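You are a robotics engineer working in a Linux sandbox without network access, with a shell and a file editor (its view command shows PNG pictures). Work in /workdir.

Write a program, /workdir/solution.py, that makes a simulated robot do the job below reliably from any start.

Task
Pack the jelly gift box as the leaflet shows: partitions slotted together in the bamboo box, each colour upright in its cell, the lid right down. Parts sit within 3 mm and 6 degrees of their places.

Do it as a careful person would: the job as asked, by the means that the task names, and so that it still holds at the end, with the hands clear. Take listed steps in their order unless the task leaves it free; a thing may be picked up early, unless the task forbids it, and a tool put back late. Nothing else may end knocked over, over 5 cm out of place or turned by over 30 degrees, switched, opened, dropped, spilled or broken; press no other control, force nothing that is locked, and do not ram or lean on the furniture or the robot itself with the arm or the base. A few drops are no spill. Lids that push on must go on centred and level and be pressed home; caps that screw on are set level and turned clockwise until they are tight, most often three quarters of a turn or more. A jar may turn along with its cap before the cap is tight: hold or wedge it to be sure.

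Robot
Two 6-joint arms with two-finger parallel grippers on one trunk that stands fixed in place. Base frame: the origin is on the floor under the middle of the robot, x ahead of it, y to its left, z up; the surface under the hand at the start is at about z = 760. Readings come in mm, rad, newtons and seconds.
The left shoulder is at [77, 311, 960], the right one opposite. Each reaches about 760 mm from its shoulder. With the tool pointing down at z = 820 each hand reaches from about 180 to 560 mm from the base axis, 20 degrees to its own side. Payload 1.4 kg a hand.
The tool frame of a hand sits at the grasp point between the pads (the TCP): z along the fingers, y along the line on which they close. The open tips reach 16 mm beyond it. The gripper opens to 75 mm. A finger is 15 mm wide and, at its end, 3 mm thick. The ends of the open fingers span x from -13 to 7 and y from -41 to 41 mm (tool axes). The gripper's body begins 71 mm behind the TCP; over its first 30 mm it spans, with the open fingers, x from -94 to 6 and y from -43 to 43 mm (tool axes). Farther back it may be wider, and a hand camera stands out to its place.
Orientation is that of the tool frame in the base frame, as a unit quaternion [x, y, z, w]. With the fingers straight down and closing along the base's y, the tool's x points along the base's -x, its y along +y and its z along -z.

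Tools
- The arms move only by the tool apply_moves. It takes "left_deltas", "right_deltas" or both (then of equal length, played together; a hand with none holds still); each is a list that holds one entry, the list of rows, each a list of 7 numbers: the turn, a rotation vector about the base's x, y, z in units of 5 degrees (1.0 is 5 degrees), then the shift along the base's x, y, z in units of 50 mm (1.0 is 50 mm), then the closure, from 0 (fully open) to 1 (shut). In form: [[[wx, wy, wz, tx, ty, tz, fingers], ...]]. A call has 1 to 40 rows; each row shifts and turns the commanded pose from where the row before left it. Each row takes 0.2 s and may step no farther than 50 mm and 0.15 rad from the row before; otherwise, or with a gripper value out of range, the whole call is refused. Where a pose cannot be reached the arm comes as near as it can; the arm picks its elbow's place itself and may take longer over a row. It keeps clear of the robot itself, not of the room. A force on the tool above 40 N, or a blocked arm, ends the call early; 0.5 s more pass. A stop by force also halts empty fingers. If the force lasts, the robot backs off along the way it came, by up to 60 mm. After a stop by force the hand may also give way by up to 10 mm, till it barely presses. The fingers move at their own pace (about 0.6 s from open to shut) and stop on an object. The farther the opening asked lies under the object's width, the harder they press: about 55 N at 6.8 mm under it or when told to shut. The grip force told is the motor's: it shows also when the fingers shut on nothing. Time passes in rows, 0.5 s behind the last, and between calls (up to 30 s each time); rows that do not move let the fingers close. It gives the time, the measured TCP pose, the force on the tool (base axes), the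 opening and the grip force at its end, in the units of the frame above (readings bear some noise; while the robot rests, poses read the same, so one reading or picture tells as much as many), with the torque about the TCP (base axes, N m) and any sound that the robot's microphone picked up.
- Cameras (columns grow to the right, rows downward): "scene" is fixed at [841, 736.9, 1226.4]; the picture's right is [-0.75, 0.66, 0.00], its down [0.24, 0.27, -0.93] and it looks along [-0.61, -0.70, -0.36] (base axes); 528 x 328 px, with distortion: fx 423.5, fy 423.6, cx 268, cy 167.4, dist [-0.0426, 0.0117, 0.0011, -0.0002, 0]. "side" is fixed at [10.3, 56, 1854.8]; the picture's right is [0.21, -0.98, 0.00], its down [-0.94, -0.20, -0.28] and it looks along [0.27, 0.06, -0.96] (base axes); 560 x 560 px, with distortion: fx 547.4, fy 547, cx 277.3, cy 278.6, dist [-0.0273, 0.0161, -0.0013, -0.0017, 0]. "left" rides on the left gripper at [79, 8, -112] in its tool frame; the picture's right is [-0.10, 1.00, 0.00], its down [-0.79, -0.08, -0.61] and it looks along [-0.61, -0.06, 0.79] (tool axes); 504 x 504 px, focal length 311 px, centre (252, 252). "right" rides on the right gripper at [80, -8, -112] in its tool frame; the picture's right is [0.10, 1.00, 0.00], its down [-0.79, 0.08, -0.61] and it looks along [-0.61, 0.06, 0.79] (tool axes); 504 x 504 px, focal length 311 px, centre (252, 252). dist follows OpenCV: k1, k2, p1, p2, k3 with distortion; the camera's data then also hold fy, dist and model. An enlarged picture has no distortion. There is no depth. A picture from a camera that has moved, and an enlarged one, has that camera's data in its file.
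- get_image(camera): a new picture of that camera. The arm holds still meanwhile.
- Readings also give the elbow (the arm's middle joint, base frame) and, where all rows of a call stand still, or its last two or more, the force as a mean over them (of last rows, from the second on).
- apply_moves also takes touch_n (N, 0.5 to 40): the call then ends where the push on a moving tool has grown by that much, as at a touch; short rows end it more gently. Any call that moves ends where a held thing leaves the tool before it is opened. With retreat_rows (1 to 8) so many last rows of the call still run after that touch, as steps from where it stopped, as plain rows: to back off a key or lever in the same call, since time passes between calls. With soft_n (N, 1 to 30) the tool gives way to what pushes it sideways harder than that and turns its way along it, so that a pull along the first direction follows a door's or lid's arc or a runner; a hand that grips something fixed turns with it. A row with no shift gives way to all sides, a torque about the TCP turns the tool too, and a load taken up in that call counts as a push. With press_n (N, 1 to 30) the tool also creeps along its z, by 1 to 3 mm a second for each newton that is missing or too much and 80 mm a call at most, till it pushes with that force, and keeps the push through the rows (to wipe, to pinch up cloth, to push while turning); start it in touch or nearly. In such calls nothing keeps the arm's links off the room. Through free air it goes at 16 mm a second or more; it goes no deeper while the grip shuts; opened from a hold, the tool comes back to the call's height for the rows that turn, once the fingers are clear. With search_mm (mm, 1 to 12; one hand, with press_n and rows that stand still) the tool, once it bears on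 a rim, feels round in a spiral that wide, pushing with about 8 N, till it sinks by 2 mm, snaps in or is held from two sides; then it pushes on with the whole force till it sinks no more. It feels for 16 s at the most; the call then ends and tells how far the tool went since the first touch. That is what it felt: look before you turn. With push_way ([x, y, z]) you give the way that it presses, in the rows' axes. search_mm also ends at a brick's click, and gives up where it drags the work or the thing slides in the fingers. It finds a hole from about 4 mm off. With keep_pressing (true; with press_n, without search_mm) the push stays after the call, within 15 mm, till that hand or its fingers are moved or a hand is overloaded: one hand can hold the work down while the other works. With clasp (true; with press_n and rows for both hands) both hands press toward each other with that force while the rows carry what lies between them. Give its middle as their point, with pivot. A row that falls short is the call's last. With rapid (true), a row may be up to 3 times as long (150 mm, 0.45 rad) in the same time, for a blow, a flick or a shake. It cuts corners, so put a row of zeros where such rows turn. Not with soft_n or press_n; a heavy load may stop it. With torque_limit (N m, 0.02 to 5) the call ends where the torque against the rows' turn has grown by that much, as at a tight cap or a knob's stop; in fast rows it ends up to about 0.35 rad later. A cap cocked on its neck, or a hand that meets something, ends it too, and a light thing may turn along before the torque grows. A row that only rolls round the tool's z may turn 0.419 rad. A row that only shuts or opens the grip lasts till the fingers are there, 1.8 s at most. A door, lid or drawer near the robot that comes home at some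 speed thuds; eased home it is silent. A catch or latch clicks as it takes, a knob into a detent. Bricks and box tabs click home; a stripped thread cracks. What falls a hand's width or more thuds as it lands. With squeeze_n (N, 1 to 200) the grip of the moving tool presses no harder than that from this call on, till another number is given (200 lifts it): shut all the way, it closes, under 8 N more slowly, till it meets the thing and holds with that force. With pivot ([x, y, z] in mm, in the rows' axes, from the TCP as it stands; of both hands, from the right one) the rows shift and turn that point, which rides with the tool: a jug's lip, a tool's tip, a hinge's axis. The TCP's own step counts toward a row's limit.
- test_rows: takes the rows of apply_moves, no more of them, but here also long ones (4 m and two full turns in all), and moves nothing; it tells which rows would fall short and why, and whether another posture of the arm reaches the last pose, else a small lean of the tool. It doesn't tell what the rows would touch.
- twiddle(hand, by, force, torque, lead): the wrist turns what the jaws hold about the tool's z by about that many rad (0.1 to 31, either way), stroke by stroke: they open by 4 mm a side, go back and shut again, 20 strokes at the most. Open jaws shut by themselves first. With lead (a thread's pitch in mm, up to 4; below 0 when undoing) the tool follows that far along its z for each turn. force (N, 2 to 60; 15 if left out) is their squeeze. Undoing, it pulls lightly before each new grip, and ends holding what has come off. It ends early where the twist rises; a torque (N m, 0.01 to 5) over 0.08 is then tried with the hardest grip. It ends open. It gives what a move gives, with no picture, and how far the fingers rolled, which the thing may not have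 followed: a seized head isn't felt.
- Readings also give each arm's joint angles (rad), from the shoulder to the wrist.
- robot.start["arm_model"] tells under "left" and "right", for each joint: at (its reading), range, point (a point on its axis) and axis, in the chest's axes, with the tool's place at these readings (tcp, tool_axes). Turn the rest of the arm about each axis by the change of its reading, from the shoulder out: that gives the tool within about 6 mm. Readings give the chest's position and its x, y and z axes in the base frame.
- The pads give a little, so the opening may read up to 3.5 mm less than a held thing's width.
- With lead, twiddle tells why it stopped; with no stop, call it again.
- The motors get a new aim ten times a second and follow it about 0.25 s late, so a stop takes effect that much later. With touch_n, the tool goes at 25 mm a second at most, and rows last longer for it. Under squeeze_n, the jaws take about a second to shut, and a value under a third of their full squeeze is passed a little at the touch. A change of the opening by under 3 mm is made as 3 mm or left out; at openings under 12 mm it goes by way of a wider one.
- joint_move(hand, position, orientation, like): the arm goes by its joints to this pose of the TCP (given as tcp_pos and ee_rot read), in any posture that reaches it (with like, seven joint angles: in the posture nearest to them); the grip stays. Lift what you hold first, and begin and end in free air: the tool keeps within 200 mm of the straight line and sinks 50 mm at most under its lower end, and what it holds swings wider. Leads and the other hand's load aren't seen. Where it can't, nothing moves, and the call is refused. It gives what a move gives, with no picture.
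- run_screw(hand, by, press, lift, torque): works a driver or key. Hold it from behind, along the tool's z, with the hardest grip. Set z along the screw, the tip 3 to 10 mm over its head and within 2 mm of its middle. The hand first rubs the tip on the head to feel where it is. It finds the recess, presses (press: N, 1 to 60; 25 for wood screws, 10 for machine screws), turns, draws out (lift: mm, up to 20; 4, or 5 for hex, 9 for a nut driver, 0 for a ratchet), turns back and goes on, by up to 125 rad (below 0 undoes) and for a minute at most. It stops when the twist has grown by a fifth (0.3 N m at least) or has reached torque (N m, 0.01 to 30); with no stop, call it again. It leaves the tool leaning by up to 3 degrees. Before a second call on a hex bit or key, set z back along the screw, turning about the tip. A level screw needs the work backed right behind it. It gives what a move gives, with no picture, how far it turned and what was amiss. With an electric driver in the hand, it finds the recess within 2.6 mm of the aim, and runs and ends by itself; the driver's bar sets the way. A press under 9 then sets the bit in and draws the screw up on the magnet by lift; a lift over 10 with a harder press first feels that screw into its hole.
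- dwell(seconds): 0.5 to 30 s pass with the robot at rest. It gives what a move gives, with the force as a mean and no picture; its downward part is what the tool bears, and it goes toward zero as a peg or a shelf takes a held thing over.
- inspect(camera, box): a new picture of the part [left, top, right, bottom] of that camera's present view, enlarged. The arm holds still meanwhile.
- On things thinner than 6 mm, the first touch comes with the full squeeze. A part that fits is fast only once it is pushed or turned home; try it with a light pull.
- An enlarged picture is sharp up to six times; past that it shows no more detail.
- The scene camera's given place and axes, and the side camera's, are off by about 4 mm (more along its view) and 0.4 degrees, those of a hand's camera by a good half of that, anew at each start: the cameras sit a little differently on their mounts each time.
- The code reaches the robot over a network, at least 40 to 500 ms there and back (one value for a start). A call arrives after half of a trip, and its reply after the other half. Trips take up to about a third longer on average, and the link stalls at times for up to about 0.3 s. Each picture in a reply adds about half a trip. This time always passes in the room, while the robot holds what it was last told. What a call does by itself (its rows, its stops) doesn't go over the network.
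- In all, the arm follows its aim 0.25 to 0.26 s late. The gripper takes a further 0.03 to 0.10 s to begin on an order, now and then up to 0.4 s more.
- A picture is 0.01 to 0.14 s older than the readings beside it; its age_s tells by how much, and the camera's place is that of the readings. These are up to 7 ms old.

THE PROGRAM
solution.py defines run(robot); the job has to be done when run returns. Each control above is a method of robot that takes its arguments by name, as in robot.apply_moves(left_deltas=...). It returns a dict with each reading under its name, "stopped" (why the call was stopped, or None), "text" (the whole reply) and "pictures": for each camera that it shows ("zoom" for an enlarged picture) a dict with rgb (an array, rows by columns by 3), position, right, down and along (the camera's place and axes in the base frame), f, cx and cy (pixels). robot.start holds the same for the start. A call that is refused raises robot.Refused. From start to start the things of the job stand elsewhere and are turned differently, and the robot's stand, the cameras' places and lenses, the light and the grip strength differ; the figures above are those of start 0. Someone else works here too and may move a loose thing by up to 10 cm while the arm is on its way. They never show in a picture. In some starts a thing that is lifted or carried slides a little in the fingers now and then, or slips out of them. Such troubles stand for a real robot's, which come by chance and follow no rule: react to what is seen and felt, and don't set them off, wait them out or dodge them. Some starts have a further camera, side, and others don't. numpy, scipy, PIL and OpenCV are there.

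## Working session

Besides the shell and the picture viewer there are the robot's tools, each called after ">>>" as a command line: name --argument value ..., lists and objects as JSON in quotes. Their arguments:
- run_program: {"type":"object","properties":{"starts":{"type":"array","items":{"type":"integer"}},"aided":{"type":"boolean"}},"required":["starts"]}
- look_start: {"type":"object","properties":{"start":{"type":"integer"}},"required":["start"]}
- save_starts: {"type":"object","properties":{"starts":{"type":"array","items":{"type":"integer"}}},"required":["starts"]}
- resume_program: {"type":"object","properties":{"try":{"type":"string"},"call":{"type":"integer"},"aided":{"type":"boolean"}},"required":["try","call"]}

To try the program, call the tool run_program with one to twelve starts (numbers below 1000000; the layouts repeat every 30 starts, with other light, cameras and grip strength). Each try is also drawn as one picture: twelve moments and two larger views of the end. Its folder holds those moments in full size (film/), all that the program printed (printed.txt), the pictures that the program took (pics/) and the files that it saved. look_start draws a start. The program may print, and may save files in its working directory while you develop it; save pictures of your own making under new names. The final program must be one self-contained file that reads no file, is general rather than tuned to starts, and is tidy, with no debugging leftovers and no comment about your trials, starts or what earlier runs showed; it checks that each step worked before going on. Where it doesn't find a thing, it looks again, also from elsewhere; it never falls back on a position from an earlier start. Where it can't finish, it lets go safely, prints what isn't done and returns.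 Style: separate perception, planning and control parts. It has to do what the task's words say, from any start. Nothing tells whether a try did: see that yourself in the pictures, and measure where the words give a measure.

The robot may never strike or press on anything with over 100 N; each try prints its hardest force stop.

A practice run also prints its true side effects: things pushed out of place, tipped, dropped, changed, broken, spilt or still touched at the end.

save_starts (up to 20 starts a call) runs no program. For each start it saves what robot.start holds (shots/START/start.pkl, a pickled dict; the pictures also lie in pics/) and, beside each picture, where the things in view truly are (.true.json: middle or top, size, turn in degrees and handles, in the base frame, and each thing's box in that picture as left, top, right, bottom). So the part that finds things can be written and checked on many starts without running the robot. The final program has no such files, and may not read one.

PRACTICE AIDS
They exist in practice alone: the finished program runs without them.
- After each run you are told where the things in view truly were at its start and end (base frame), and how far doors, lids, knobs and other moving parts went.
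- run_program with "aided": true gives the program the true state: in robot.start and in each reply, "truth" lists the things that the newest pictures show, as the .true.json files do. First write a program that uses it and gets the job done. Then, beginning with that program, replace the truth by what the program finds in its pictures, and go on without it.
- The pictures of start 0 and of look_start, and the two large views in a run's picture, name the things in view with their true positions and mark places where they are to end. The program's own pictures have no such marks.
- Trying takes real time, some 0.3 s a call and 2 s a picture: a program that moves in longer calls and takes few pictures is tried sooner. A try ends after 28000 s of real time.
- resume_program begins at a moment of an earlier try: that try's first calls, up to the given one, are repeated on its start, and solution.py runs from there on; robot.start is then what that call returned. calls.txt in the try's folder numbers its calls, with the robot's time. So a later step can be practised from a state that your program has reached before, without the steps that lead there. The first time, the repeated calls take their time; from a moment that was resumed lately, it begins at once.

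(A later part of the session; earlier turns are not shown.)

>>> run_program --starts '[1,2,4,7,12,16,18,19,9,10,11,13]' --aided true

```text
start 1: the program ran to its end; ended at 963 s after 497 calls; force stops 0; side effects: none; picture: runs/027_start1/film.png
truly, at the start (base frame, mm): bamboo box middle [406.0, -47.0, 773.0], turned -89.0 degrees; jelly cup middle [279.0, 298.0, 783.0], turned -103.0 degrees; jelly cup middle [263.0, 233.0, 783.0], turned -63.0 degrees; jelly cup middle [251.0, 154.0, 783.0], turned -34.0 degrees; jelly cup middle [344.0, 282.0, 783.0], turned 17.0 degrees; jelly cup middle [318.0, 135.0, 783.0], turned 72.0 degrees; jelly cup middle [409.0, 267.0, 783.0], turned 137.0 degrees; jelly cup middle [394.0, 202.0, 783.0], turned 177.0 degrees; jelly cup middle [378.0, 137.0, 783.0], turned -143.0 degrees; long partition middle [305.0, -311.0, 777.0], turned -88.0 degrees; short partition middle [203.0, -315.0, 777.0], turned -88.0 degrees; short partition middle [237.0, -314.0, 777.0], turned -88.0 degrees; short partition middle [271.0, -312.0, 777.0], turned -88.0 degrees; clear lid middle [480.0, -381.0, 798.0], turned -5.0 degrees; blue jelly cup middle [329.0, 217.0, 783.0], turned 57.0 degrees; partition board middle [332.0, -310.0, 767.0], turned -88.0 degrees
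truly, at the end (base frame, mm): bamboo box middle [409.0, -46.0, 773.0], turned -89.0 degrees; jelly cup middle [382.0, -72.0, 784.0], turned -152.0 degrees; jelly cup middle [433.0, 32.0, 784.0], turned -81.0 degrees; jelly cup middle [435.0, -123.0, 784.0], turned -45.0 degrees; jelly cup middle [435.0, -71.0, 784.0], turned -26.0 degrees; jelly cup middle [434.0, -19.0, 784.0], turned 62.0 degrees; jelly cup middle [381.0, 32.0, 784.0], turned 103.0 degrees; jelly cup middle [381.0, -20.0, 784.0], turned 147.0 degrees; jelly cup middle [384.0, -124.0, 784.0], turned -169.0 degrees; long partition middle [409.0, -46.0, 776.0], turned 91.0 degrees; short partition middle [411.0, -97.0, 776.0], turned 1.0 degrees; short partition middle [409.0, -46.0, 776.0], turned 1.0 degrees; short partition middle [408.0, 6.0, 776.0], turned 1.0 degrees; clear lid middle [409.0, -45.0, 798.0], turned 91.0 degrees; partition board middle [338.0, -310.0, 767.0], turned -88.0 degrees; blue jelly cup middle [329.0, 217.0, 783.0], turned 57.0 degrees
Trying again: the short partition is held up
Trying again: the short partition is held up
Trying again: the short partition is held up
Trying again: the orange cup is not where it was

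start 2: the program ran to its end; ended at 530 s after 261 calls; force stops 0; side effects: none; picture: runs/027_start2/film.png
truly, at the start (base frame, mm): bamboo box middle [394.0, -111.0, 773.0], turned -90.0 degrees; jelly cup middle [227.0, 219.0, 783.0], turned -97.0 degrees; jelly cup middle [219.0, 153.0, 783.0], turned -57.0 degrees; jelly cup middle [211.0, 86.0, 783.0], turned -17.0 degrees; jelly cup middle [293.0, 212.0, 783.0], turned 23.0 degrees; jelly cup middle [278.0, 79.0, 783.0], turned 103.0 degrees; jelly cup middle [360.0, 204.0, 783.0], turned 143.0 degrees; jelly cup middle [352.0, 137.0, 783.0], turned -177.0 degrees; jelly cup middle [344.0, 71.0, 783.0], turned -137.0 degrees; long partition middle [278.0, -370.0, 777.0], turned -90.0 degrees; short partition middle [176.0, -370.0, 777.0], turned -90.0 degrees; short partition middle [210.0, -370.0, 777.0], turned -90.0 degrees; short partition middle [244.0, -370.0, 777.0], turned -90.0 degrees; clear lid middle [383.0, -370.0, 799.0], turned -90.0 degrees; blue jelly cup middle [285.0, 145.0, 783.0], turned 63.0 degrees; partition board middle [305.0, -370.0, 767.0], turned -90.0 degrees
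truly, at the end (base frame, mm): bamboo box middle [395.0, -110.0, 773.0], turned -90.0 degrees; jelly cup middle [227.0, 219.0, 783.0], turned -97.0 degrees; jelly cup middle [219.0, 153.0, 783.0], turned -57.0 degrees; jelly cup middle [211.0, 86.0, 783.0], turned -17.0 degrees; jelly cup middle [293.0, 212.0, 783.0], turned 23.0 degrees; jelly cup middle [278.0, 79.0, 783.0], turned 103.0 degrees; jelly cup middle [360.0, 204.0, 783.0], turned 143.0 degrees; jelly cup middle [352.0, 137.0, 783.0], turned -177.0 degrees; jelly cup middle [344.0, 71.0, 783.0], turned -137.0 degrees; long partition middle [396.0, -110.0, 776.0], turned 91.0 degrees; short partition middle [182.0, -371.0, 777.0], turned -90.0 degrees; short partition middle [396.0, -110.0, 776.0], turned 1.0 degrees; short partition middle [395.0, -58.0, 776.0], turned 1.0 degrees; clear lid middle [389.0, -370.0, 799.0], turned -90.0 degrees; partition board middle [311.0, -370.0, 767.0], turned -90.0 degrees; blue jelly cup middle [285.0, 145.0, 783.0], turned 63.0 degrees
Trying again: the short partition is not where it was
Trying again: the short partition is not where it was
Trying again: the short partition is not where it was
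Trying again: no short partition was found within reach
Trying again: the short partition is not where it was
Trying again: the short partition is not where it was
Trying again: the short partition is not where it was
Trying again: no short partition was found within reach
Stopped: the short partition could not be packed

start 4: the program ran to its end; ended at 878 s after 455 calls; force stops 0; side effects: none; picture: runs/027_start4/film.png
truly, at the start (base frame, mm): bamboo box middle [443.0, -56.0, 773.0], turned -73.0 degrees; jelly cup middle [310.0, 279.0, 783.0], turned -96.0 degrees; jelly cup middle [303.0, 212.0, 783.0], turned -56.0 degrees; jelly cup middle [296.0, 146.0, 783.0], turned -16.0 degrees; jelly cup middle [377.0, 272.0, 783.0], turned 24.0 degrees; jelly cup middle [363.0, 139.0, 783.0], turned 104.0 degrees; jelly cup middle [444.0, 265.0, 783.0], turned 144.0 degrees; jelly cup middle [436.0, 198.0, 783.0], turned -176.0 degrees; jelly cup middle [429.0, 131.0, 783.0], turned -136.0 degrees; long partition middle [378.0, -320.0, 777.0], turned -90.0 degrees; short partition middle [276.0, -320.0, 777.0], turned -90.0 degrees; short partition middle [310.0, -320.0, 777.0], turned -90.0 degrees; short partition middle [344.0, -320.0, 777.0], turned -90.0 degrees; clear lid middle [483.0, -320.0, 799.0], turned -90.0 degrees; partition board middle [405.0, -320.0, 767.0], turned -90.0 degrees; blue jelly cup middle [370.0, 205.0, 783.0], turned 64.0 degrees
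truly, at the end (base frame, mm): bamboo box middle [443.0, -55.0, 773.0], turned -72.0 degrees; jelly cup middle [459.0, -21.0, 784.0], turned -126.0 degrees; jelly cup middle [445.0, 28.0, 784.0], turned -70.0 degrees; jelly cup middle [491.0, -121.0, 784.0], turned -4.0 degrees; jelly cup middle [475.0, -72.0, 784.0], turned -13.0 degrees; jelly cup middle [427.0, -87.0, 784.0], turned 86.0 degrees; jelly cup middle [394.0, 13.0, 784.0], turned 107.0 degrees; jelly cup middle [410.0, -37.0, 784.0], turned 155.0 degrees; jelly cup middle [442.0, -137.0, 784.0], turned -160.0 degrees; long partition middle [444.0, -54.0, 776.0], turned 108.0 degrees; short partition middle [459.0, -104.0, 776.0], turned 17.0 degrees; short partition middle [444.0, -55.0, 776.0], turned 18.0 degrees; short partition middle [428.0, -5.0, 776.0], turned 18.0 degrees; clear lid middle [443.0, -55.0, 798.0], turned -72.0 degrees; partition board middle [406.0, -320.0, 767.0], turned -90.0 degrees; blue jelly cup middle [370.0, 203.0, 783.0], turned 64.0 degrees
Trying again: the orange cup is not where it was

start 7: the program ran to its end; ended at 876 s after 475 calls; force stops 0; side effects: none; picture: runs/027_start7/film.png
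truly, at the start (base frame, mm): bamboo box middle [500.0, 0.0, 773.0], turned -90.0 degrees; jelly cup middle [370.0, 327.0, 783.0], turned -86.0 degrees; jelly cup middle [374.0, 260.0, 783.0], turned -46.0 degrees; jelly cup middle [370.0, 188.0, 783.0], turned 159.0 degrees; jelly cup middle [437.0, 331.0, 783.0], turned 34.0 degrees; jelly cup middle [460.0, 201.0, 783.0], turned -110.0 degrees; jelly cup middle [504.0, 336.0, 783.0], turned 154.0 degrees; jelly cup middle [508.0, 269.0, 783.0], turned -166.0 degrees; jelly cup middle [526.0, 216.0, 783.0], turned 13.0 degrees; long partition middle [428.0, -270.0, 777.0], turned -90.0 degrees; short partition middle [326.0, -270.0, 777.0], turned -90.0 degrees; short partition middle [360.0, -270.0, 777.0], turned -90.0 degrees; short partition middle [394.0, -270.0, 777.0], turned -90.0 degrees; clear lid middle [537.0, -252.0, 799.0], turned 85.0 degrees; partition board middle [455.0, -270.0, 767.0], turned -90.0 degrees; blue jelly cup middle [441.0, 264.0, 783.0], turned 74.0 degrees
truly, at the end (base frame, mm): bamboo box middle [371.0, -5.0, 773.0], turned -91.0 degrees; jelly cup middle [344.0, -30.0, 784.0], turned -142.0 degrees; jelly cup middle [343.0, -81.0, 784.0], turned -93.0 degrees; jelly cup middle [395.0, -82.0, 784.0], turned 129.0 degrees; jelly cup middle [345.0, 21.0, 784.0], turned -16.0 degrees; jelly cup middle [397.0, 22.0, 784.0], turned -137.0 degrees; jelly cup middle [346.0, 74.0, 784.0], turned 109.0 degrees; jelly cup middle [396.0, -30.0, 784.0], turned 152.0 degrees; jelly cup middle [397.0, 74.0, 784.0], turned -12.0 degrees; long partition middle [372.0, -5.0, 776.0], turned -91.0 degrees; short partition middle [371.0, -56.0, 776.0], turned 179.0 degrees; short partition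 middle [372.0, 48.0, 776.0], turned 179.0 degrees; short partition middle [372.0, -5.0, 776.0], turned 179.0 degrees; clear lid middle [372.0, -5.0, 798.0], turned 90.0 degrees; blue jelly cup middle [441.0, 264.0, 783.0], turned 74.0 degrees; jelly tray middle [441.0, 264.0, 766.0], turned -86.0 degrees
Trying again: the short partition is held up

start 12: the program ran to its end; ended at 868 s after 470 calls; force stops 0; side effects: none; picture: runs/027_start12/film.png
truly, at the start (base frame, mm): bamboo box middle [514.0, 8.0, 773.0], turned -88.0 degrees; jelly cup middle [374.0, 324.0, 783.0], turned -93.0 degrees; jelly cup middle [352.0, 253.0, 783.0], turned 166.0 degrees; jelly cup middle [367.0, 190.0, 783.0], turned -13.0 degrees; jelly cup middle [441.0, 321.0, 783.0], turned 27.0 degrees; jelly cup middle [434.0, 187.0, 783.0], turned 107.0 degrees; jelly cup middle [507.0, 317.0, 783.0], turned 147.0 degrees; jelly cup middle [504.0, 251.0, 783.0], turned -173.0 degrees; jelly cup middle [519.0, 190.0, 783.0], turned -50.0 degrees; long partition middle [418.0, -264.0, 777.0], turned -90.0 degrees; short partition middle [316.0, -264.0, 777.0], turned -90.0 degrees; short partition middle [350.0, -264.0, 777.0], turned -90.0 degrees; short partition middle [384.0, -264.0, 777.0], turned -90.0 degrees; clear lid middle [604.0, -297.0, 799.0], turned 4.0 degrees; blue jelly cup middle [437.0, 254.0, 783.0], turned 67.0 degrees; partition board middle [445.0, -264.0, 767.0], turned -90.0 degrees
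truly, at the end (base frame, mm): bamboo box middle [381.0, 9.0, 773.0], turned -90.0 degrees; jelly cup middle [406.0, 36.0, 784.0], turned -136.0 degrees; jelly cup middle [406.0, 87.0, 784.0], turned 143.0 degrees; jelly cup middle [407.0, -68.0, 784.0], turned -40.0 degrees; jelly cup middle [354.0, 35.0, 784.0], turned -17.0 degrees; jelly cup middle [355.0, -17.0, 784.0], turned 77.0 degrees; jelly cup middle [355.0, 87.0, 784.0], turned 111.0 degrees; jelly cup middle [406.0, -16.0, 784.0], turned 151.0 degrees; jelly cup middle [355.0, -70.0, 784.0], turned -87.0 degrees; long partition middle [381.0, 9.0, 776.0], turned -90.0 degrees; short partition middle [381.0, -42.0, 776.0], turned -180.0 degrees; short partition middle [381.0, 9.0, 776.0], turned -180.0 degrees; short partition middle [381.0, 61.0, 776.0], turned -180.0 degrees; clear lid middle [383.0, 9.0, 798.0], turned 90.0 degrees; blue jelly cup middle [437.0, 254.0, 783.0], turned 67.0 degrees; partition board middle [444.0, -264.0, 767.0], turned -90.0 degrees

start 16: the program ran to its end; ended at 523 s after 256 calls; force stops 0; side effects: jb cup2 is still touched; picture: runs/027_start16/film.png
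truly, at the start (base frame, mm): bamboo box middle [450.0, -150.0, 773.0], turned -90.0 degrees; jelly cup middle [320.0, 181.0, 783.0], turned -99.0 degrees; jelly cup middle [310.0, 115.0, 783.0], turned -59.0 degrees; jelly cup middle [300.0, 31.0, 783.0], turned 124.0 degrees; jelly cup middle [386.0, 171.0, 783.0], turned 21.0 degrees; jelly cup middle [366.0, 39.0, 783.0], turned 101.0 degrees; jelly cup middle [452.0, 161.0, 783.0], turned 141.0 degrees; jelly cup middle [442.0, 95.0, 783.0], turned -179.0 degrees; jelly cup middle [432.0, 29.0, 783.0], turned -139.0 degrees; long partition middle [378.0, -409.0, 777.0], turned -94.0 degrees; short partition middle [276.0, -402.0, 777.0], turned -94.0 degrees; short partition middle [310.0, -404.0, 777.0], turned -94.0 degrees; short partition middle [344.0, -407.0, 777.0], turned -94.0 degrees; clear lid middle [483.0, -415.0, 799.0], turned -94.0 degrees; blue jelly cup middle [376.0, 105.0, 783.0], turned 61.0 degrees; jelly tray middle [376.0, 105.0, 766.0], turned -99.0 degrees
truly, at the end (base frame, mm): bamboo box middle [401.0, -139.0, 773.0], turned -94.0 degrees; jelly cup middle [320.0, 181.0, 783.0], turned -99.0 degrees; jelly cup middle [310.0, 115.0, 783.0], turned -59.0 degrees; jelly cup middle [392.0, -179.0, 808.0], turned 117.0 degrees; jelly cup middle [386.0, 171.0, 783.0], turned 21.0 degrees; jelly cup middle [366.0, 39.0, 783.0], turned 101.0 degrees; jelly cup middle [452.0, 161.0, 783.0], turned 141.0 degrees; jelly cup middle [442.0, 95.0, 783.0], turned -179.0 degrees; jelly cup middle [432.0, 29.0, 783.0], turned -139.0 degrees; long partition middle [401.0, -139.0, 776.0], turned 86.0 degrees; short partition middle [397.0, -191.0, 776.0], turned -4.0 degrees; short partition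 middle [401.0, -139.0, 776.0], turned -4.0 degrees; short partition middle [405.0, -87.0, 776.0], turned -4.0 degrees; clear lid middle [483.0, -415.0, 799.0], turned -94.0 degrees; partition board middle [405.0, -410.0, 767.0], turned -94.0 degrees; jelly box leaflet middle [675.0, -150.0, 893.0], turned -90.0 degrees
Trying again: the red cup is not seen in the hand
Trying again: the red cup is not seen in the hand
Trying again: the red cup is not seen in the hand
Trying again: the red cup is not seen in the hand
Trying again: the red cup is not seen in the hand
Trying again: the red cup is not seen in the hand
Trying again: the seat of the red cup is out of reach
Trying again: the seat of the red cup is out of reach
Stopped: the red cup could not be packed

start 18: the program ran to its end; ended at 319 s after 133 calls; force stops 0; side effects: jb short2 is still touched; picture: runs/027_start18/film.png
truly, at the start (base frame, mm): bamboo box middle [567.0, 60.0, 773.0], turned -88.0 degrees; jelly cup middle [409.0, 377.0, 783.0], turned -88.0 degrees; jelly cup middle [412.0, 323.0, 783.0], turned -63.0 degrees; jelly cup middle [414.0, 243.0, 783.0], turned -8.0 degrees; jelly cup middle [476.0, 379.0, 783.0], turned 32.0 degrees; jelly cup middle [481.0, 245.0, 783.0], turned 112.0 degrees; jelly cup middle [543.0, 382.0, 783.0], turned 152.0 degrees; jelly cup middle [545.0, 315.0, 783.0], turned -168.0 degrees; jelly cup middle [566.0, 237.0, 783.0], turned -51.0 degrees; long partition middle [477.0, -220.0, 777.0], turned -89.0 degrees; short partition middle [375.0, -221.0, 777.0], turned -89.0 degrees; short partition middle [409.0, -221.0, 777.0], turned -89.0 degrees; short partition middle [443.0, -221.0, 777.0], turned -89.0 degrees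; clear lid middle [582.0, -219.0, 799.0], turned -89.0 degrees; blue jelly cup middle [478.0, 312.0, 783.0], turned 72.0 degrees; jelly tray middle [479.0, 312.0, 766.0], turned -88.0 degrees
truly, at the end (base frame, mm): bamboo box middle [418.0, 49.0, 773.0], turned -89.0 degrees; jelly cup middle [409.0, 377.0, 783.0], turned -88.0 degrees; jelly cup middle [412.0, 323.0, 783.0], turned -63.0 degrees; jelly cup middle [414.0, 243.0, 783.0], turned -8.0 degrees; jelly cup middle [476.0, 379.0, 783.0], turned 32.0 degrees; jelly cup middle [481.0, 245.0, 783.0], turned 112.0 degrees; jelly cup middle [543.0, 382.0, 783.0], turned 152.0 degrees; jelly cup middle [545.0, 315.0, 783.0], turned -168.0 degrees; jelly cup middle [566.0, 237.0, 783.0], turned -51.0 degrees; long partition middle [418.0, 50.0, 776.0], turned -89.0 degrees; short partition middle [375.0, -221.0, 777.0], turned -89.0 degrees; short partition middle [409.0, -221.0, 777.0], turned -89.0 degrees; short partition middle [417.0, 104.0, 882.0], turned -179.0 degrees; clear lid middle [582.0, -219.0, 799.0], turned -89.0 degrees; blue jelly cup middle [478.0, 312.0, 783.0], turned 72.0 degrees; jelly tray middle [479.0, 312.0, 766.0], turned -88.0 degrees
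Trying again: the short partition is not seen in the hand
Trying again: the short partition is not seen in the hand
Trying again: the short partition is not seen in the hand
Trying again: the short partition is not seen in the hand
Trying again: the short partition is not seen in the hand
Trying again: the short partition is not seen in the hand
Trying again: the short partition is not seen in the hand
Trying again: the short partition is not seen in the hand
Stopped: the short partition could not be packed

start 19: the program ran to its end; ended at 1026 s after 545 calls; force stops 0; side effects: none; picture: runs/027_start19/film.png
truly, at the start (base frame, mm): bamboo box middle [397.0, 0.0, 773.0], turned -120.0 degrees; jelly cup middle [251.0, 329.0, 783.0], turned -80.0 degrees; jelly cup middle [263.0, 263.0, 783.0], turned -40.0 degrees; jelly cup middle [275.0, 198.0, 783.0], turned 0.0 degrees; jelly cup middle [302.0, 358.0, 783.0], turned 81.0 degrees; jelly cup middle [341.0, 209.0, 783.0], turned 120.0 degrees; jelly cup middle [383.0, 353.0, 783.0], turned 160.0 degrees; jelly cup middle [408.0, 286.0, 783.0], turned -174.0 degrees; jelly cup middle [407.0, 221.0, 783.0], turned -120.0 degrees; long partition middle [329.0, -279.0, 777.0], turned -89.0 degrees; short partition middle [227.0, -280.0, 777.0], turned -89.0 degrees; short partition middle [261.0, -279.0, 777.0], turned -89.0 degrees; short partition middle [295.0, -279.0, 777.0], turned -89.0 degrees; clear lid middle [513.0, -298.0, 799.0], turned -176.0 degrees; blue jelly cup middle [329.0, 275.0, 783.0], turned 80.0 degrees; partition board middle [356.0, -278.0, 767.0], turned -89.0 degrees
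truly, at the end (base frame, mm): bamboo box middle [397.0, 0.0, 773.0], turned -119.0 degrees; jelly cup middle [432.0, 11.0, 784.0], turned -152.0 degrees; jelly cup middle [338.0, -55.0, 784.0], turned -108.0 degrees; jelly cup middle [382.0, -80.0, 784.0], turned -24.0 degrees; jelly cup middle [388.0, 35.0, 784.0], turned 31.0 degrees; jelly cup middle [363.0, -9.0, 784.0], turned 92.0 degrees; jelly cup middle [415.0, 80.0, 784.0], turned 119.0 degrees; jelly cup middle [407.0, -36.0, 784.0], turned 144.0 degrees; jelly cup middle [459.0, 54.0, 784.0], turned -139.0 degrees; long partition middle [397.0, -1.0, 776.0], turned -119.0 degrees; short partition middle [372.0, -46.0, 776.0], turned 151.0 degrees; short partition middle [398.0, -1.0, 776.0], turned 151.0 degrees; short partition middle [423.0, 45.0, 776.0], turned -29.0 degrees; clear lid middle [398.0, 1.0, 798.0], turned -120.0 degrees; blue jelly cup middle [329.0, 275.0, 783.0], turned 80.0 degrees; jelly tray middle [329.0, 275.0, 766.0], turned -80.0 degrees

start 9: the program ran to its end; ended at 723 s after 397 calls; force stops 0; side effects: none; picture: runs/027_start9/film.png
truly, at the start (base frame, mm): bamboo box middle [451.0, -48.0, 773.0], turned -90.0 degrees; jelly cup middle [329.0, 269.0, 783.0], turned -93.0 degrees; jelly cup middle [320.0, 175.0, 783.0], turned 102.0 degrees; jelly cup middle [326.0, 118.0, 783.0], turned 166.0 degrees; jelly cup middle [395.0, 266.0, 783.0], turned 27.0 degrees; jelly cup middle [389.0, 132.0, 783.0], turned 107.0 degrees; jelly cup middle [462.0, 262.0, 783.0], turned 147.0 degrees; jelly cup middle [459.0, 195.0, 783.0], turned -173.0 degrees; jelly cup middle [455.0, 128.0, 783.0], turned -133.0 degrees; long partition middle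 [378.0, -320.0, 777.0], turned -90.0 degrees; short partition middle [276.0, -320.0, 777.0], turned -90.0 degrees; short partition middle [310.0, -320.0, 777.0], turned -90.0 degrees; short partition middle [344.0, -320.0, 777.0], turned -90.0 degrees; clear lid middle [483.0, -320.0, 799.0], turned -90.0 degrees; blue jelly cup middle [392.0, 199.0, 783.0], turned 67.0 degrees; jelly tray middle [392.0, 199.0, 766.0], turned -93.0 degrees
truly, at the end (base frame, mm): bamboo box middle [453.0, -47.0, 773.0], turned -90.0 degrees; jelly cup middle [478.0, -20.0, 784.0], turned -125.0 degrees; jelly cup middle [478.0, 31.0, 784.0], turned 93.0 degrees; jelly cup middle [478.0, -126.0, 784.0], turned 155.0 degrees; jelly cup middle [426.0, -20.0, 784.0], turned -9.0 degrees; jelly cup middle [425.0, -73.0, 784.0], turned 88.0 degrees; jelly cup middle [427.0, 32.0, 784.0], turned 115.0 degrees; jelly cup middle [478.0, -75.0, 784.0], turned 160.0 degrees; jelly cup middle [427.0, -126.0, 784.0], turned -159.0 degrees; long partition middle [453.0, -47.0, 776.0], turned 89.0 degrees; short partition middle [453.0, -99.0, 776.0], turned -1.0 degrees; short partition middle [453.0, -47.0, 776.0], turned -1.0 degrees; short partition middle [454.0, 5.0, 776.0], turned 0.0 degrees; clear lid middle [454.0, -46.0, 798.0], turned -90.0 degrees; partition board middle [407.0, -320.0, 767.0], turned -90.0 degrees; blue jelly cup middle [392.0, 199.0, 783.0], turned 67.0 degrees

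start 10: the program ran to its end; ended at 673 s after 300 calls; force stops 0; side effects: none; picture: runs/027_start10/film.png
truly, at the start (base frame, mm): bamboo box middle [508.0, -11.0, 773.0], turned -88.0 degrees; jelly cup middle [359.0, 337.0, 783.0], turned -91.0 degrees; jelly cup middle [358.0, 270.0, 783.0], turned -51.0 degrees; jelly cup middle [356.0, 203.0, 783.0], turned -11.0 degrees; jelly cup middle [426.0, 336.0, 783.0], turned 29.0 degrees; jelly cup middle [423.0, 202.0, 783.0], turned 109.0 degrees; jelly cup middle [493.0, 335.0, 783.0], turned 149.0 degrees; jelly cup middle [492.0, 268.0, 783.0], turned -171.0 degrees; jelly cup middle [490.0, 201.0, 783.0], turned -131.0 degrees; long partition middle [432.0, -270.0, 777.0], turned -91.0 degrees; short partition middle [330.0, -267.0, 777.0], turned -91.0 degrees; short partition middle [364.0, -268.0, 777.0], turned -91.0 degrees; short partition middle [398.0, -269.0, 777.0], turned -91.0 degrees; clear lid middle [537.0, -272.0, 799.0], turned -91.0 degrees; blue jelly cup middle [425.0, 269.0, 783.0], turned 69.0 degrees; jelly tray middle [425.0, 269.0, 766.0], turned -91.0 degrees
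truly, at the end (base frame, mm): bamboo box middle [395.0, 2.0, 773.0], turned -92.0 degrees; jelly cup middle [359.0, 337.0, 783.0], turned -91.0 degrees; jelly cup middle [358.0, 270.0, 783.0], turned -51.0 degrees; jelly cup middle [419.0, -78.0, 784.0], turned -39.0 degrees; jelly cup middle [426.0, 336.0, 783.0], turned 29.0 degrees; jelly cup middle [424.0, 202.0, 783.0], turned 109.0 degrees; jelly cup middle [493.0, 335.0, 783.0], turned 149.0 degrees; jelly cup middle [493.0, 268.0, 783.0], turned -170.0 degrees; jelly cup middle [475.0, 226.0, 783.0], turned -130.0 degrees; long partition middle [395.0, 2.0, 776.0], turned -92.0 degrees; short partition middle [394.0, -50.0, 776.0], turned 178.0 degrees; short partition middle [395.0, 2.0, 776.0], turned 178.0 degrees; short partition middle [397.0, 54.0, 776.0], turned 178.0 degrees; clear lid middle [537.0, -272.0, 799.0], turned -91.0 degrees; blue jelly cup middle [425.0, 269.0, 783.0], turned 69.0 degrees; jelly tray middle [425.0, 269.0, 766.0], turned -91.0 degrees
Trying again: the short partition is held up
Trying again: the purple cup is not where it was
Trying again: the fingers came down on something
Trying again: the fingers came down on something
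Trying again: the fingers came down on something
Trying again: the fingers came down on something
Trying again: the fingers came down on something
Trying again: the fingers came down on something
Trying again: the fingers came down on something
Stopped: the purple cup could not be packed

start 11: the program ran to its end; ended at 573 s after 272 calls; force stops 0; side effects: none; picture: runs/027_start11/film.png
truly, at the start (base frame, mm): bamboo box middle [439.0, -150.0, 773.0], turned -88.0 degrees; jelly cup middle [292.0, 160.0, 783.0], turned -75.0 degrees; jelly cup middle [297.0, 103.0, 783.0], turned 80.0 degrees; jelly cup middle [326.0, 31.0, 783.0], turned 5.0 degrees; jelly cup middle [356.0, 166.0, 783.0], turned -179.0 degrees; jelly cup middle [391.0, 48.0, 783.0], turned 125.0 degrees; jelly cup middle [422.0, 194.0, 783.0], turned 165.0 degrees; jelly cup middle [439.0, 129.0, 783.0], turned -155.0 degrees; jelly cup middle [456.0, 64.0, 783.0], turned -115.0 degrees; long partition middle [382.0, -421.0, 777.0], turned -88.0 degrees; short partition middle [280.0, -424.0, 777.0], turned -88.0 degrees; short partition middle [314.0, -423.0, 777.0], turned -88.0 degrees; short partition middle [348.0, -422.0, 777.0], turned -88.0 degrees; clear lid middle [487.0, -417.0, 799.0], turned -88.0 degrees; blue jelly cup middle [374.0, 112.0, 783.0], turned 85.0 degrees; jelly tray middle [374.0, 112.0, 766.0], turned -75.0 degrees
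truly, at the end (base frame, mm): bamboo box middle [396.0, -150.0, 773.0], turned -88.0 degrees; jelly cup middle [292.0, 160.0, 783.0], turned -75.0 degrees; jelly cup middle [297.0, 103.0, 783.0], turned 80.0 degrees; jelly cup middle [326.0, 31.0, 783.0], turned 5.0 degrees; jelly cup middle [356.0, 166.0, 783.0], turned -179.0 degrees; jelly cup middle [391.0, 48.0, 783.0], turned 125.0 degrees; jelly cup middle [422.0, 194.0, 783.0], turned 165.0 degrees; jelly cup middle [439.0, 129.0, 783.0], turned -155.0 degrees; jelly cup middle [456.0, 64.0, 783.0], turned -115.0 degrees; long partition middle [396.0, -150.0, 776.0], turned 92.0 degrees; short partition middle [398.0, -202.0, 776.0], turned 2.0 degrees; short partition middle [396.0, -150.0, 776.0], turned 2.0 degrees; short partition middle [395.0, -98.0, 776.0], turned 2.0 degrees; clear lid middle [488.0, -417.0, 799.0], turned -88.0 degrees; blue jelly cup middle [374.0, 112.0, 783.0], turned 85.0 degrees; jelly tray middle [374.0, 112.0, 766.0], turned -75.0 degrees
Trying again: the red cup is not where it was
Trying again: the red cup is not where it was
Trying again: the red cup is not where it was
Trying again: the red cup is not where it was
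Trying again: the red cup is not where it was
Trying again: the red cup is not where it was
Trying again: the red cup is not where it was
Trying again: the red cup is not where it was
Stopped: the red cup could not be packed

start 13: the program ran to its end; ended at 892 s after 497 calls; force stops 0; side effects: none; picture: runs/027_start13/film.png
truly, at the start (base frame, mm): bamboo box middle [391.0, -77.0, 773.0], turned -89.0 degrees; jelly cup middle [256.0, 242.0, 783.0], turned -95.0 degrees; jelly cup middle [261.0, 181.0, 783.0], turned 162.0 degrees; jelly cup middle [245.0, 109.0, 783.0], turned -15.0 degrees; jelly cup middle [323.0, 237.0, 783.0], turned 25.0 degrees; jelly cup middle [312.0, 103.0, 783.0], turned 105.0 degrees; jelly cup middle [390.0, 231.0, 783.0], turned 145.0 degrees; jelly cup middle [384.0, 164.0, 783.0], turned -175.0 degrees; jelly cup middle [387.0, 102.0, 783.0], turned 113.0 degrees; long partition middle [328.0, -370.0, 777.0], turned -90.0 degrees; short partition middle [226.0, -370.0, 777.0], turned -90.0 degrees; short partition middle [260.0, -370.0, 777.0], turned -90.0 degrees; short partition middle [294.0, -370.0, 777.0], turned -90.0 degrees; clear lid middle [433.0, -370.0, 799.0], turned -90.0 degrees; partition board middle [355.0, -370.0, 767.0], turned -90.0 degrees; blue jelly cup middle [317.0, 170.0, 783.0], turned 65.0 degrees
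truly, at the end (base frame, mm): bamboo box middle [391.0, -75.0, 773.0], turned -89.0 degrees; jelly cup middle [416.0, -49.0, 784.0], turned -122.0 degrees; jelly cup middle [415.0, 5.0, 784.0], turned 157.0 degrees; jelly cup middle [419.0, -152.0, 784.0], turned 5.0 degrees; jelly cup middle [418.0, -102.0, 784.0], turned -10.0 degrees; jelly cup middle [367.0, -102.0, 784.0], turned 91.0 degrees; jelly cup middle [363.0, 3.0, 784.0], turned 115.0 degrees; jelly cup middle [364.0, -49.0, 784.0], turned 162.0 degrees; jelly cup middle [368.0, -155.0, 784.0], turned 89.0 degrees; long partition middle [391.0, -75.0, 776.0], turned 91.0 degrees; short partition middle [392.0, -127.0, 776.0], turned 1.0 degrees; short partition middle [391.0, -75.0, 776.0], turned 1.0 degrees; short partition middle [390.0, -23.0, 776.0], turned 1.0 degrees; clear lid middle [391.0, -74.0, 798.0], turned -89.0 degrees; partition board middle [357.0, -370.0, 767.0], turned -90.0 degrees; blue jelly cup middle [317.0, 170.0, 783.0], turned 65.0 degrees
Trying again: the left arm fell short
Trying again: the left arm fell short
Trying again: the left arm fell short
Trying again: the purple cup is not where it was
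```

```bash
cd /workdir && python rep.py 27 | cut -c1-700; echo; grep -n -A14 "===== short partition 0" runs/027_start18/log.txt | cut -c1-170 | head -24; echo; grep -B3 -A3 "board shift" runs/027_start2/log.txt; tail -22 runs/027_start2/log.txt | cut -c1-170
```

```text
start1 146 pics cal66:1.01 |lon [board shift [19.5  0.   1.3]] 0.0/0.2 |sho 0.0/0.2 |sho <short is held up> |sho1 <short is held up> |sho2 <short is held up> |sho3 0.1/0.2 |sho 0.1/0.8 |red 1.3/0.1 |pur 0.9/0.1 |gre 0.8/0.2 |ora <orange cup is not where it was> |ora1 1.7/0.1 |ora (slid [ 3.3 -0.1  2.2  0.  -3.7 -0. ]) 1.3/0.1 |gre 1.3/0.1 |pur (slid [ 2.2 -0.7  0.   0.   0.1  0. ]) 0.9/0.1 |red 0.9/0.2 |red 1.3/0.1 |pur 0.8/0.1 |gre 1.0/0.1 |ora 1.8/0.1 |ora 1.4/0.2 |gre 1.3/0.1 |pur 0.9/0.1 |red 0.8/0.1 |lid 1.6/0.4
start2 73 pics cal66:1.21 |lon [board shift [19.6 -1.4  1.1]] 0.1/1.0 |sho 0.2/0.9 |sho 0.1/0.9 |sho <short is not where it was> |sho1 <short is not where it was> |sho2 <short is not where it was> |sho3 <no short was found within reach> |sho4 <short is not where it was> |sho5 <short is not where it was> |sho6 <short is not where it was> |sho7 <no short was found within reach> <Stopped: short could not be packed>
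start4 136 pics cal66:1.23 |lon 0.1/1.1 |sho 0.1/0.2 |sho 0.1/0.5 |sho 0.3/1.0 |red (slid [ 2.7 -1.5  0.   0.  -0.2 -0. ]) (slid [ 0.1  0.3  1.6 -0.  -3.1  0. ]) (slid [-0.1 -0.7 -1.4  0.1  3.6  0. ]) (slid [-0.2  0.5  0.5 -0.1 -3.1  0. ]) (slid [-0.1 -0.4 -1.4  0.1  3.8  0. ]) (slid [ 0.1  0.4  1.9 -0.1 -5.3  0. ]) (slid [-0.2 -0.3 -1.3 -0.1  2.4 -0. ]) (slid [ 0.6  0.3  1.3 -0.  -2.1  0. ]) (slid [ 0.6 -0.4 -0.1 -0.1  2.2 -0. ]) 0.8/0.1 |pur 0.3/0.0 |gre (slid [-2.1  0.  -0.   0.   0.2  0. ]) 1.2/0.1 |ora 0.7/0.1 |ora <orange cup is not where it was> |ora1 1.9/0.1 |gre 1.4/0.2 |pur (slid [-2.5 -0.2 -0.  -0.   0.2 -0. ]) 0.6/0.1 |red 1.9/0.2 |red 0.5/0.0 |pur 0.1/0.0 |gre 1.1/0.1 |ora 0.9/0
start7 144 pics cal66:0.87 [box pinched 6.5] cal66:1.26 |lon 0.1/1.1 |sho <short is held up> |sho1 0.2/0.8 |sho 0.1/0.9 |sho 0.1/1.0 |red 0.9/0.1 |pur 1.5/0.0 |gre 1.5/0.1 |ora 0.9/0.0 |ora 1.5/0.1 |gre 0.7/0.0 |pur 1.0/0.1 |red 0.7/0.0 |red 0.9/0.1 |pur 1.4/0.1 |gre 1.6/0.1 |ora 0.9/0.0 |ora 1.4/0.1 |gre 0.8/0.0 |pur 1.0/0.1 |red 0.7/0.0 |lid 0.4/0.8
     moved: #015 bamboo box [-135.   -5.    0.]
start9 124 pics cal66:0.75 |lon 0.1/1.0 |sho 0.1/0.5 |sho 0.1/0.6 |sho 0.1/0.2 |red 1.1/0.1 |pur 1.5/0.1 |gre 1.7/0.0 |ora 1.2/0.1 |ora 1.0/0.1 |gre 1.1/0.0 |pur 1.3/0.1 |red 1.2/0.0 |red 1.1/0.0 |pur 1.5/0.2 |gre 1.7/0.0 |ora 1.2/0.1 |ora 1.1/0.1 |gre 1.0/0.0 |pur 1.3/0.1 |red 1.2/0.0 |lid 1.8/1.7
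start10 84 pics cal66:0.90 [box pinched 6.5] cal66:0.88 |lon 0.1/1.2 |sho 0.1/0.6 |sho <short is held up> |sho1 0.1/0.3 |sho 0.1/0.9 |red 0.8/0.0 |pur <purple cup is not where it was> |pur1 <fingers came down on something> |pur2 <fingers came down on something> |pur3 <fingers came down on something> |pur4 <fingers came down on something> |pur5 <fingers came down on something> |pur6 <fingers came down on something> |pur7 <fingers came down on something> <Stopped: purple cup could not be packed>
     moved: #015 bamboo box [-116.   11.    0.]
start11 71 pics cal66:1.25 [box pinched 6.6] cal66:1.63 |lon 0.1/0.8 |sho 0.2/1.0 |sho 0.1/0.4 |sho (slid [-2.2  0.3 -0.  -0.  -0.  -0. ]) 0.0/0.9 |red <red cup is not where it was> |red1 <red cup is not where it was> |red2 <red cup is not where it was> |red3 <red cup is not where it was> |red4 <red cup is not where it was> |red5 <red cup is not where it was> |red6 <red cup is not where it was> |red7 <red cup is not where it was> <Stopped: red cup could not be packed>
     moved: #015 bamboo box [-45.  -1.   0.]
start12 142 pics cal66:0.91 [box pinched 6.5] cal66:0.95 |lon 0.1/1.1 |sho 0.3/0.7 |sho 0.0/0.7 |sho 0.0/0.9 |red 0.9/0.1 |pur 0.8/0.0 |gre 1.0/0.1 |ora 0.2/0.1 |ora (slid [ 3.5  0.1  1.4  0.2 -4.5 -0. ]) 1.0/0.1 |gre 1.1/0.1 |pur 0.9/0.1 |red 0.1/0.1 |red 0.5/0.1 |pur 1.1/0.0 |gre 0.8/0.1 |ora 0.3/0.0 |ora 1.0/0.1 |gre 1.1/0.1 |pur 1.0/0.2 |red 0.1/0.1 |lid 0.5/1.6
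     moved: #015 bamboo box [-137.   -4.    0.]
start13 144 pics cal66:0.96 |lon 0.1/0.7 |sho 0.1/1.1 |sho 0.1/0.6 |sho 0.1/0.9 |red 0.8/0.1 |pur 1.4/0.1 |gre 1.3/0.0 |ora 0.8/0.1 |ora [SHORT [  8.6  15.5 -37.3  -0.    0.   -0. ]] <left arm fell short> |ora1 [SHORT [  3.1   8.6 -33.4  -0.    0.   -0. ]] <left arm fell short> |ora2 [SHORT [ -4.7   3.6 -30.4  -0.    0.    0. ]] <left arm fell short> |ora3 (slid [ 0.8 -0.8 -2.1  0.2  1.1  0. ]) (slid [ 6.1 -0.5  4.8 -0.1 -3.2  0. ]) 0.9/0.1 |gre 1.4/0.1 |pur <purple cup is not where it was> |pur1 1.4/0.1 |red 1.3/0.1 |red 0.5/0.0 |pur 1.8/0.1 |gre 1.6/0.0 |ora 0.9/0.0 |ora 0.9/0.1 |gre 1.3/0.1 |pur 1.5/0.1 |red 1.3/0.1 |lid 2.3/1.3
start16 70 pics cal66:0.97 [box pinched 6.6] cal66:1.13 |lon 0.1/1.1 |sho 0.1/1.1 |sho 0.1/0.8 |sho 0.1/0.4 |red <red cup is not seen in hand> |red1 <red cup is not seen in hand> |red2 <red cup is not seen in hand> |red3 <red cup is not seen in hand> |red4 <red cup is not seen in hand> |red5 (slid [ 0.4 -0.2  1.5  0.1 -3.4 -0. ]) <red cup is not seen in hand> |red6 <seat of red cup is out of reach> |red7 <seat of red cup is out of reach> <Stopped: red cup could not be packed>
     moved: #015 bamboo box [-50.   8.   0.]
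start18 47 pics cal66:0.98 [box pinched 6.5] cal66:1.24 |lon 0.1/0.7 |sho (slid [ 3.7  0.7 -0.1 -0.  -0.  -0.1]) <short is not seen in hand> |sho1 <short is not seen in hand> |sho2 <short is not seen in hand> |sho3 <short is not seen in hand> |sho4 <short is not seen in hand> |sho5 <short is not seen in hand> |sho6 <short is not seen in hand> |sho7 <short is not seen in hand> <Stopped: short could not be packed>
     moved: #015 bamboo box [-150.  -11.    0.]
start19 167 pics cal66:0.78 |lon 0.1/1.1 |sho 0.2/0.6 |sho 0.0/1.0 |sho 0.0/1.0 |red 1.1/0.2 |pur (slid [-2.1 -0.2 -0.  -0.   0.2 -0. ]) 1.5/0.1 |gre 0.3/0.1 |ora 1.4/0.1 |ora 1.4/0.1 |gre (slid [-2.5 -0.3 -0.  -0.   0.2 -0. ]) 1.0/0.0 |pur 1.2/0.4 |red (slid [-1.1  0.1 -3.4  0.   0.4  0. ]) 4.3/0.2 |red1 (slid [-0.4  0.  -3.1  0.   0.1  0. ]) 2.9/0.1 |red2 (slid [-0.8  0.1 -3.4  0.1  0.   0. ]) 3.2/0.1 |red3 (slid [-0.6 -0.1 -3.  -0.1  0.2 -0. ]) 2.9/0.1 |red4 (slid [-4.  -0.5 -0.  -0.   0.1 -0. ]) 2.0/0.1 |red 1.2/0.1 |pur 1.5/0.1 |gre 0.3/0.1 |ora 1.4/0.1 |ora 1.6/0.1 |gre 1.0/0.1 |pur 1.0/0.1 |red 2.0/0.1 |lid 1.7/0.7

83:===== short partition 0
84-    #36 SHORT [ 430.4 -230.   766.2    0.    -0.   -90. ] 1.00 50 err [-12.6  -9.    0.2] yaw -89.0 tilt 0 ['0.66', '0.76']
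85-    #36 SHORT [ 396.7 -230.2  766.1   -0.    -0.   -90.1] 1.00 50 err [-12.3  -9.2   0.1] yaw -89.0 tilt 0 ['0.74', '0.66']
86-    #36 SHORT [ 362.9 -230.4  766.2   -0.    -0.   -90.1] 1.00 50 err [-12.1  -9.4   0.2] yaw -89.0 tilt 0 ['0.77', '0.60']
87-    #36 SHORT [ 524.3 -288.1  765.8   -0.     0.   -90.6] 0.96 48 err [ 81.3 -67.1  -0.2] yaw -89.0 tilt 0 ['0.16', '0.61']
88-    #36 SHORT [ 524.5 -313.7  765.9   -0.     0.   -89.2] 0.90 45 err [ 81.5 -92.7  -0.1] yaw -89.0 tilt 0 ['0.00', '-0.02']
89-    #37 SHORT [ 428.5 -233.9  766.2    0.    -0.    89.8] 1.00 50 err [-14.5 -12.9   0.2] yaw -89.0 tilt 0 ['0.84']
90-stroke 1.2 [ 0.3 -1.2  1.  -7.3 -3.5 -4.3]
91-at grip [-0.1 -1.4  0.9] lean 0
92-gripped 2.1 [-0.1 -1.3  1.7]
93-    #38 SHORT [ 428.8 -230.6  797.3   -0.2    0.    89.6] 0.73 11 err [-14.2  -9.6   0.3] yaw -89.0 tilt 0 ['0.89']
94-held moved [ 3.7  0.7 -0.1 -0.  -0.  -0.1]
95-    #39 SHORT [411.5  94.7 841.1  -0.5   5.1  -0.4] 0.33 5 err [-4.5 -6.2  2.1] yaw -179.0 tilt 5 ['0.93']
96-    #39 SHORT [411.4  94.6 841.1  -0.5   5.2  -0.4] 0.33 5 err [-4.6 -6.3  2.1] yaw -179.0 tilt 5 ['0.93']
97-PRINT Trying again: the short partition is not seen in the hand

stroke 1.9 [ 1.9 -0.2  1.  -5.4 -7.2 -2. ]
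at grip [-0.1 -0.3  0.9] lean 0
gripped 1.9 [ 0.4 -0.5  1.2]
board shift [19.6 -1.4  1.1]
    #16 LONG [ 282.5 -372.8  801.1   -1.3   -0.1  -90. ] 1.00 22 err [-16.5   2.4   1.1] yaw -90.0 tilt 1 ['0.89']
held moved [-0.9  1.2  0.1 -0.   0.  -0.1]
    #17 LONG [ 384.2 -111.   842.2   -2.1    0.7   90. ] 0.95 21 err [-11.7   1.4   1.2] yaw 90.0 tilt 2 ['0.89']
    #66 SHORT [ 165.6 -330.1  766.    -0.     0.   -90.7] 0.74 37 err [-16.4  40.9  -0. ] yaw -90.0 tilt 0 ['0.00', '0.06']
    #66 SHORT [ 327.6 -313.6  766.1   -0.     0.   -90.5] 0.98 49 err [145.6  57.4   0.1] yaw -90.0 tilt 0 ['0.62', '-0.04']
    #66 SHORT [  89.1 -519.3  766.    -0.     0.   -90.2] 0.68 34 err [ -92.9 -148.3   -0. ] yaw -90.0 tilt 0 ['0.00', '0.06']
    #66 SHORT [  89.2 -496.   766.    -0.     0.   -90.2] 0.64 32 err [ -92.8 -125.    -0. ] yaw -90.0 tilt 0 ['0.00', '0.04']
    #66 SHORT [ 327.5 -303.9  766.2   -0.     0.   -90.5] 0.98 49 err [145.5  67.1   0.2] yaw -90.0 tilt 0 ['0.03', '0.62']
    #68 SHORT [ 315.4 -433.1  766.    -0.     0.   -91. ] 0.62 31 err [133.4 -62.1  -0. ] yaw -90.0 tilt 0 ['0.39', '-0.01']
    #69 SHORT [ 320.9 -378.7  765.9   -0.     0.   -90.4] 0.82 41 err [138.9  -7.7  -0.1] yaw -90.0 tilt 0 ['0.07', '0.02']
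    #69 SHORT [ 320.8 -427.   766.2   -0.     0.   -90. ] 0.98 49 err [138.8 -56.    0.2] yaw -90.0 tilt 0 ['0.04', '0.75']
    #69 SHORT [  99.2 -511.9  765.9   -0.    -0.  -179.5] 0.80 40 err [ -82.8 -140.9   -0.1] yaw -90.0 tilt 0 ['0.00', '0.11']
    #69 SHORT [ 161.9 -388.3  766.1    0.     0.   -89.9] 0.74 23 err [-20.1 -17.3   0.1] yaw -90.0 tilt 0 ['0.00']
    #69 SHORT [ 320.8 -412.2  765.8    0.     0.   -89.2] 0.98 49 err [138.8 -41.2  -0.2] yaw -90.0 tilt 0 ['-0.03', '0.36']
    #69 SHORT [ 320.7 -345.6  766.2   -0.     0.   -90.6] 0.84 41 err [138.7  25.4   0.2] yaw -90.0 tilt 0 ['0.04']
    #69 SHORT [ 140.  -511.7  766.2   -0.    -0.  -179.5] 1.00 50 err [ -42.  -140.7    0.2] yaw -90.0 tilt 0 ['0.00', '0.10']
    #69 SHORT [ 118.4 -511.9  765.9   -0.    -0.  -179.6] 0.88 44 err [ -63.6 -140.9   -0.1] yaw -90.0 tilt 0 ['0.00', '0.09']
    #69 SHORT [ 162.4 -370.4  766.    -0.    -0.   -90.9] 1.00 23 err [-19.6   0.6   0. ] yaw -90.0 tilt 0 ['0.87']
    #70 SHORT [ 164.9 -370.6  766.1   -0.    -0.   -90.3] 0.82 32 err [-17.1   0.4   0.1] yaw -90.0 tilt 0 ['0.88']
    #70 SHORT [ 164.9 -350.8  766.    -0.    -0.   -91.2] 0.73 22 err [-17.1  20.2   0. ] yaw -90.0 tilt 0 ['0.00']
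    #70 SHORT [ 321.8 -367.2  766.1   -0.     0.   -90.3] 0.96 48 err [139.8   3.8   0.1] yaw -90.0 tilt 0 ['0.06', '0.03']
    #70 SHORT [ 321.9 -311.2  766.    -0.     0.   -90.1] 0.94 47 err [139.9  59.8   0. ] yaw -90.0 tilt 0 ['0.61', '0.02']
    #72 SHORT [ 317.3 -433.3  766.2   -0.     0.   -90. ] 0.72 36 err [135.3 -62.3   0.2] yaw -90.0 tilt 0 ['0.06', '0.64']
PRINT Trying again: no short partition was found within reach
PRINT Stopped: the short partition could not be packed
```

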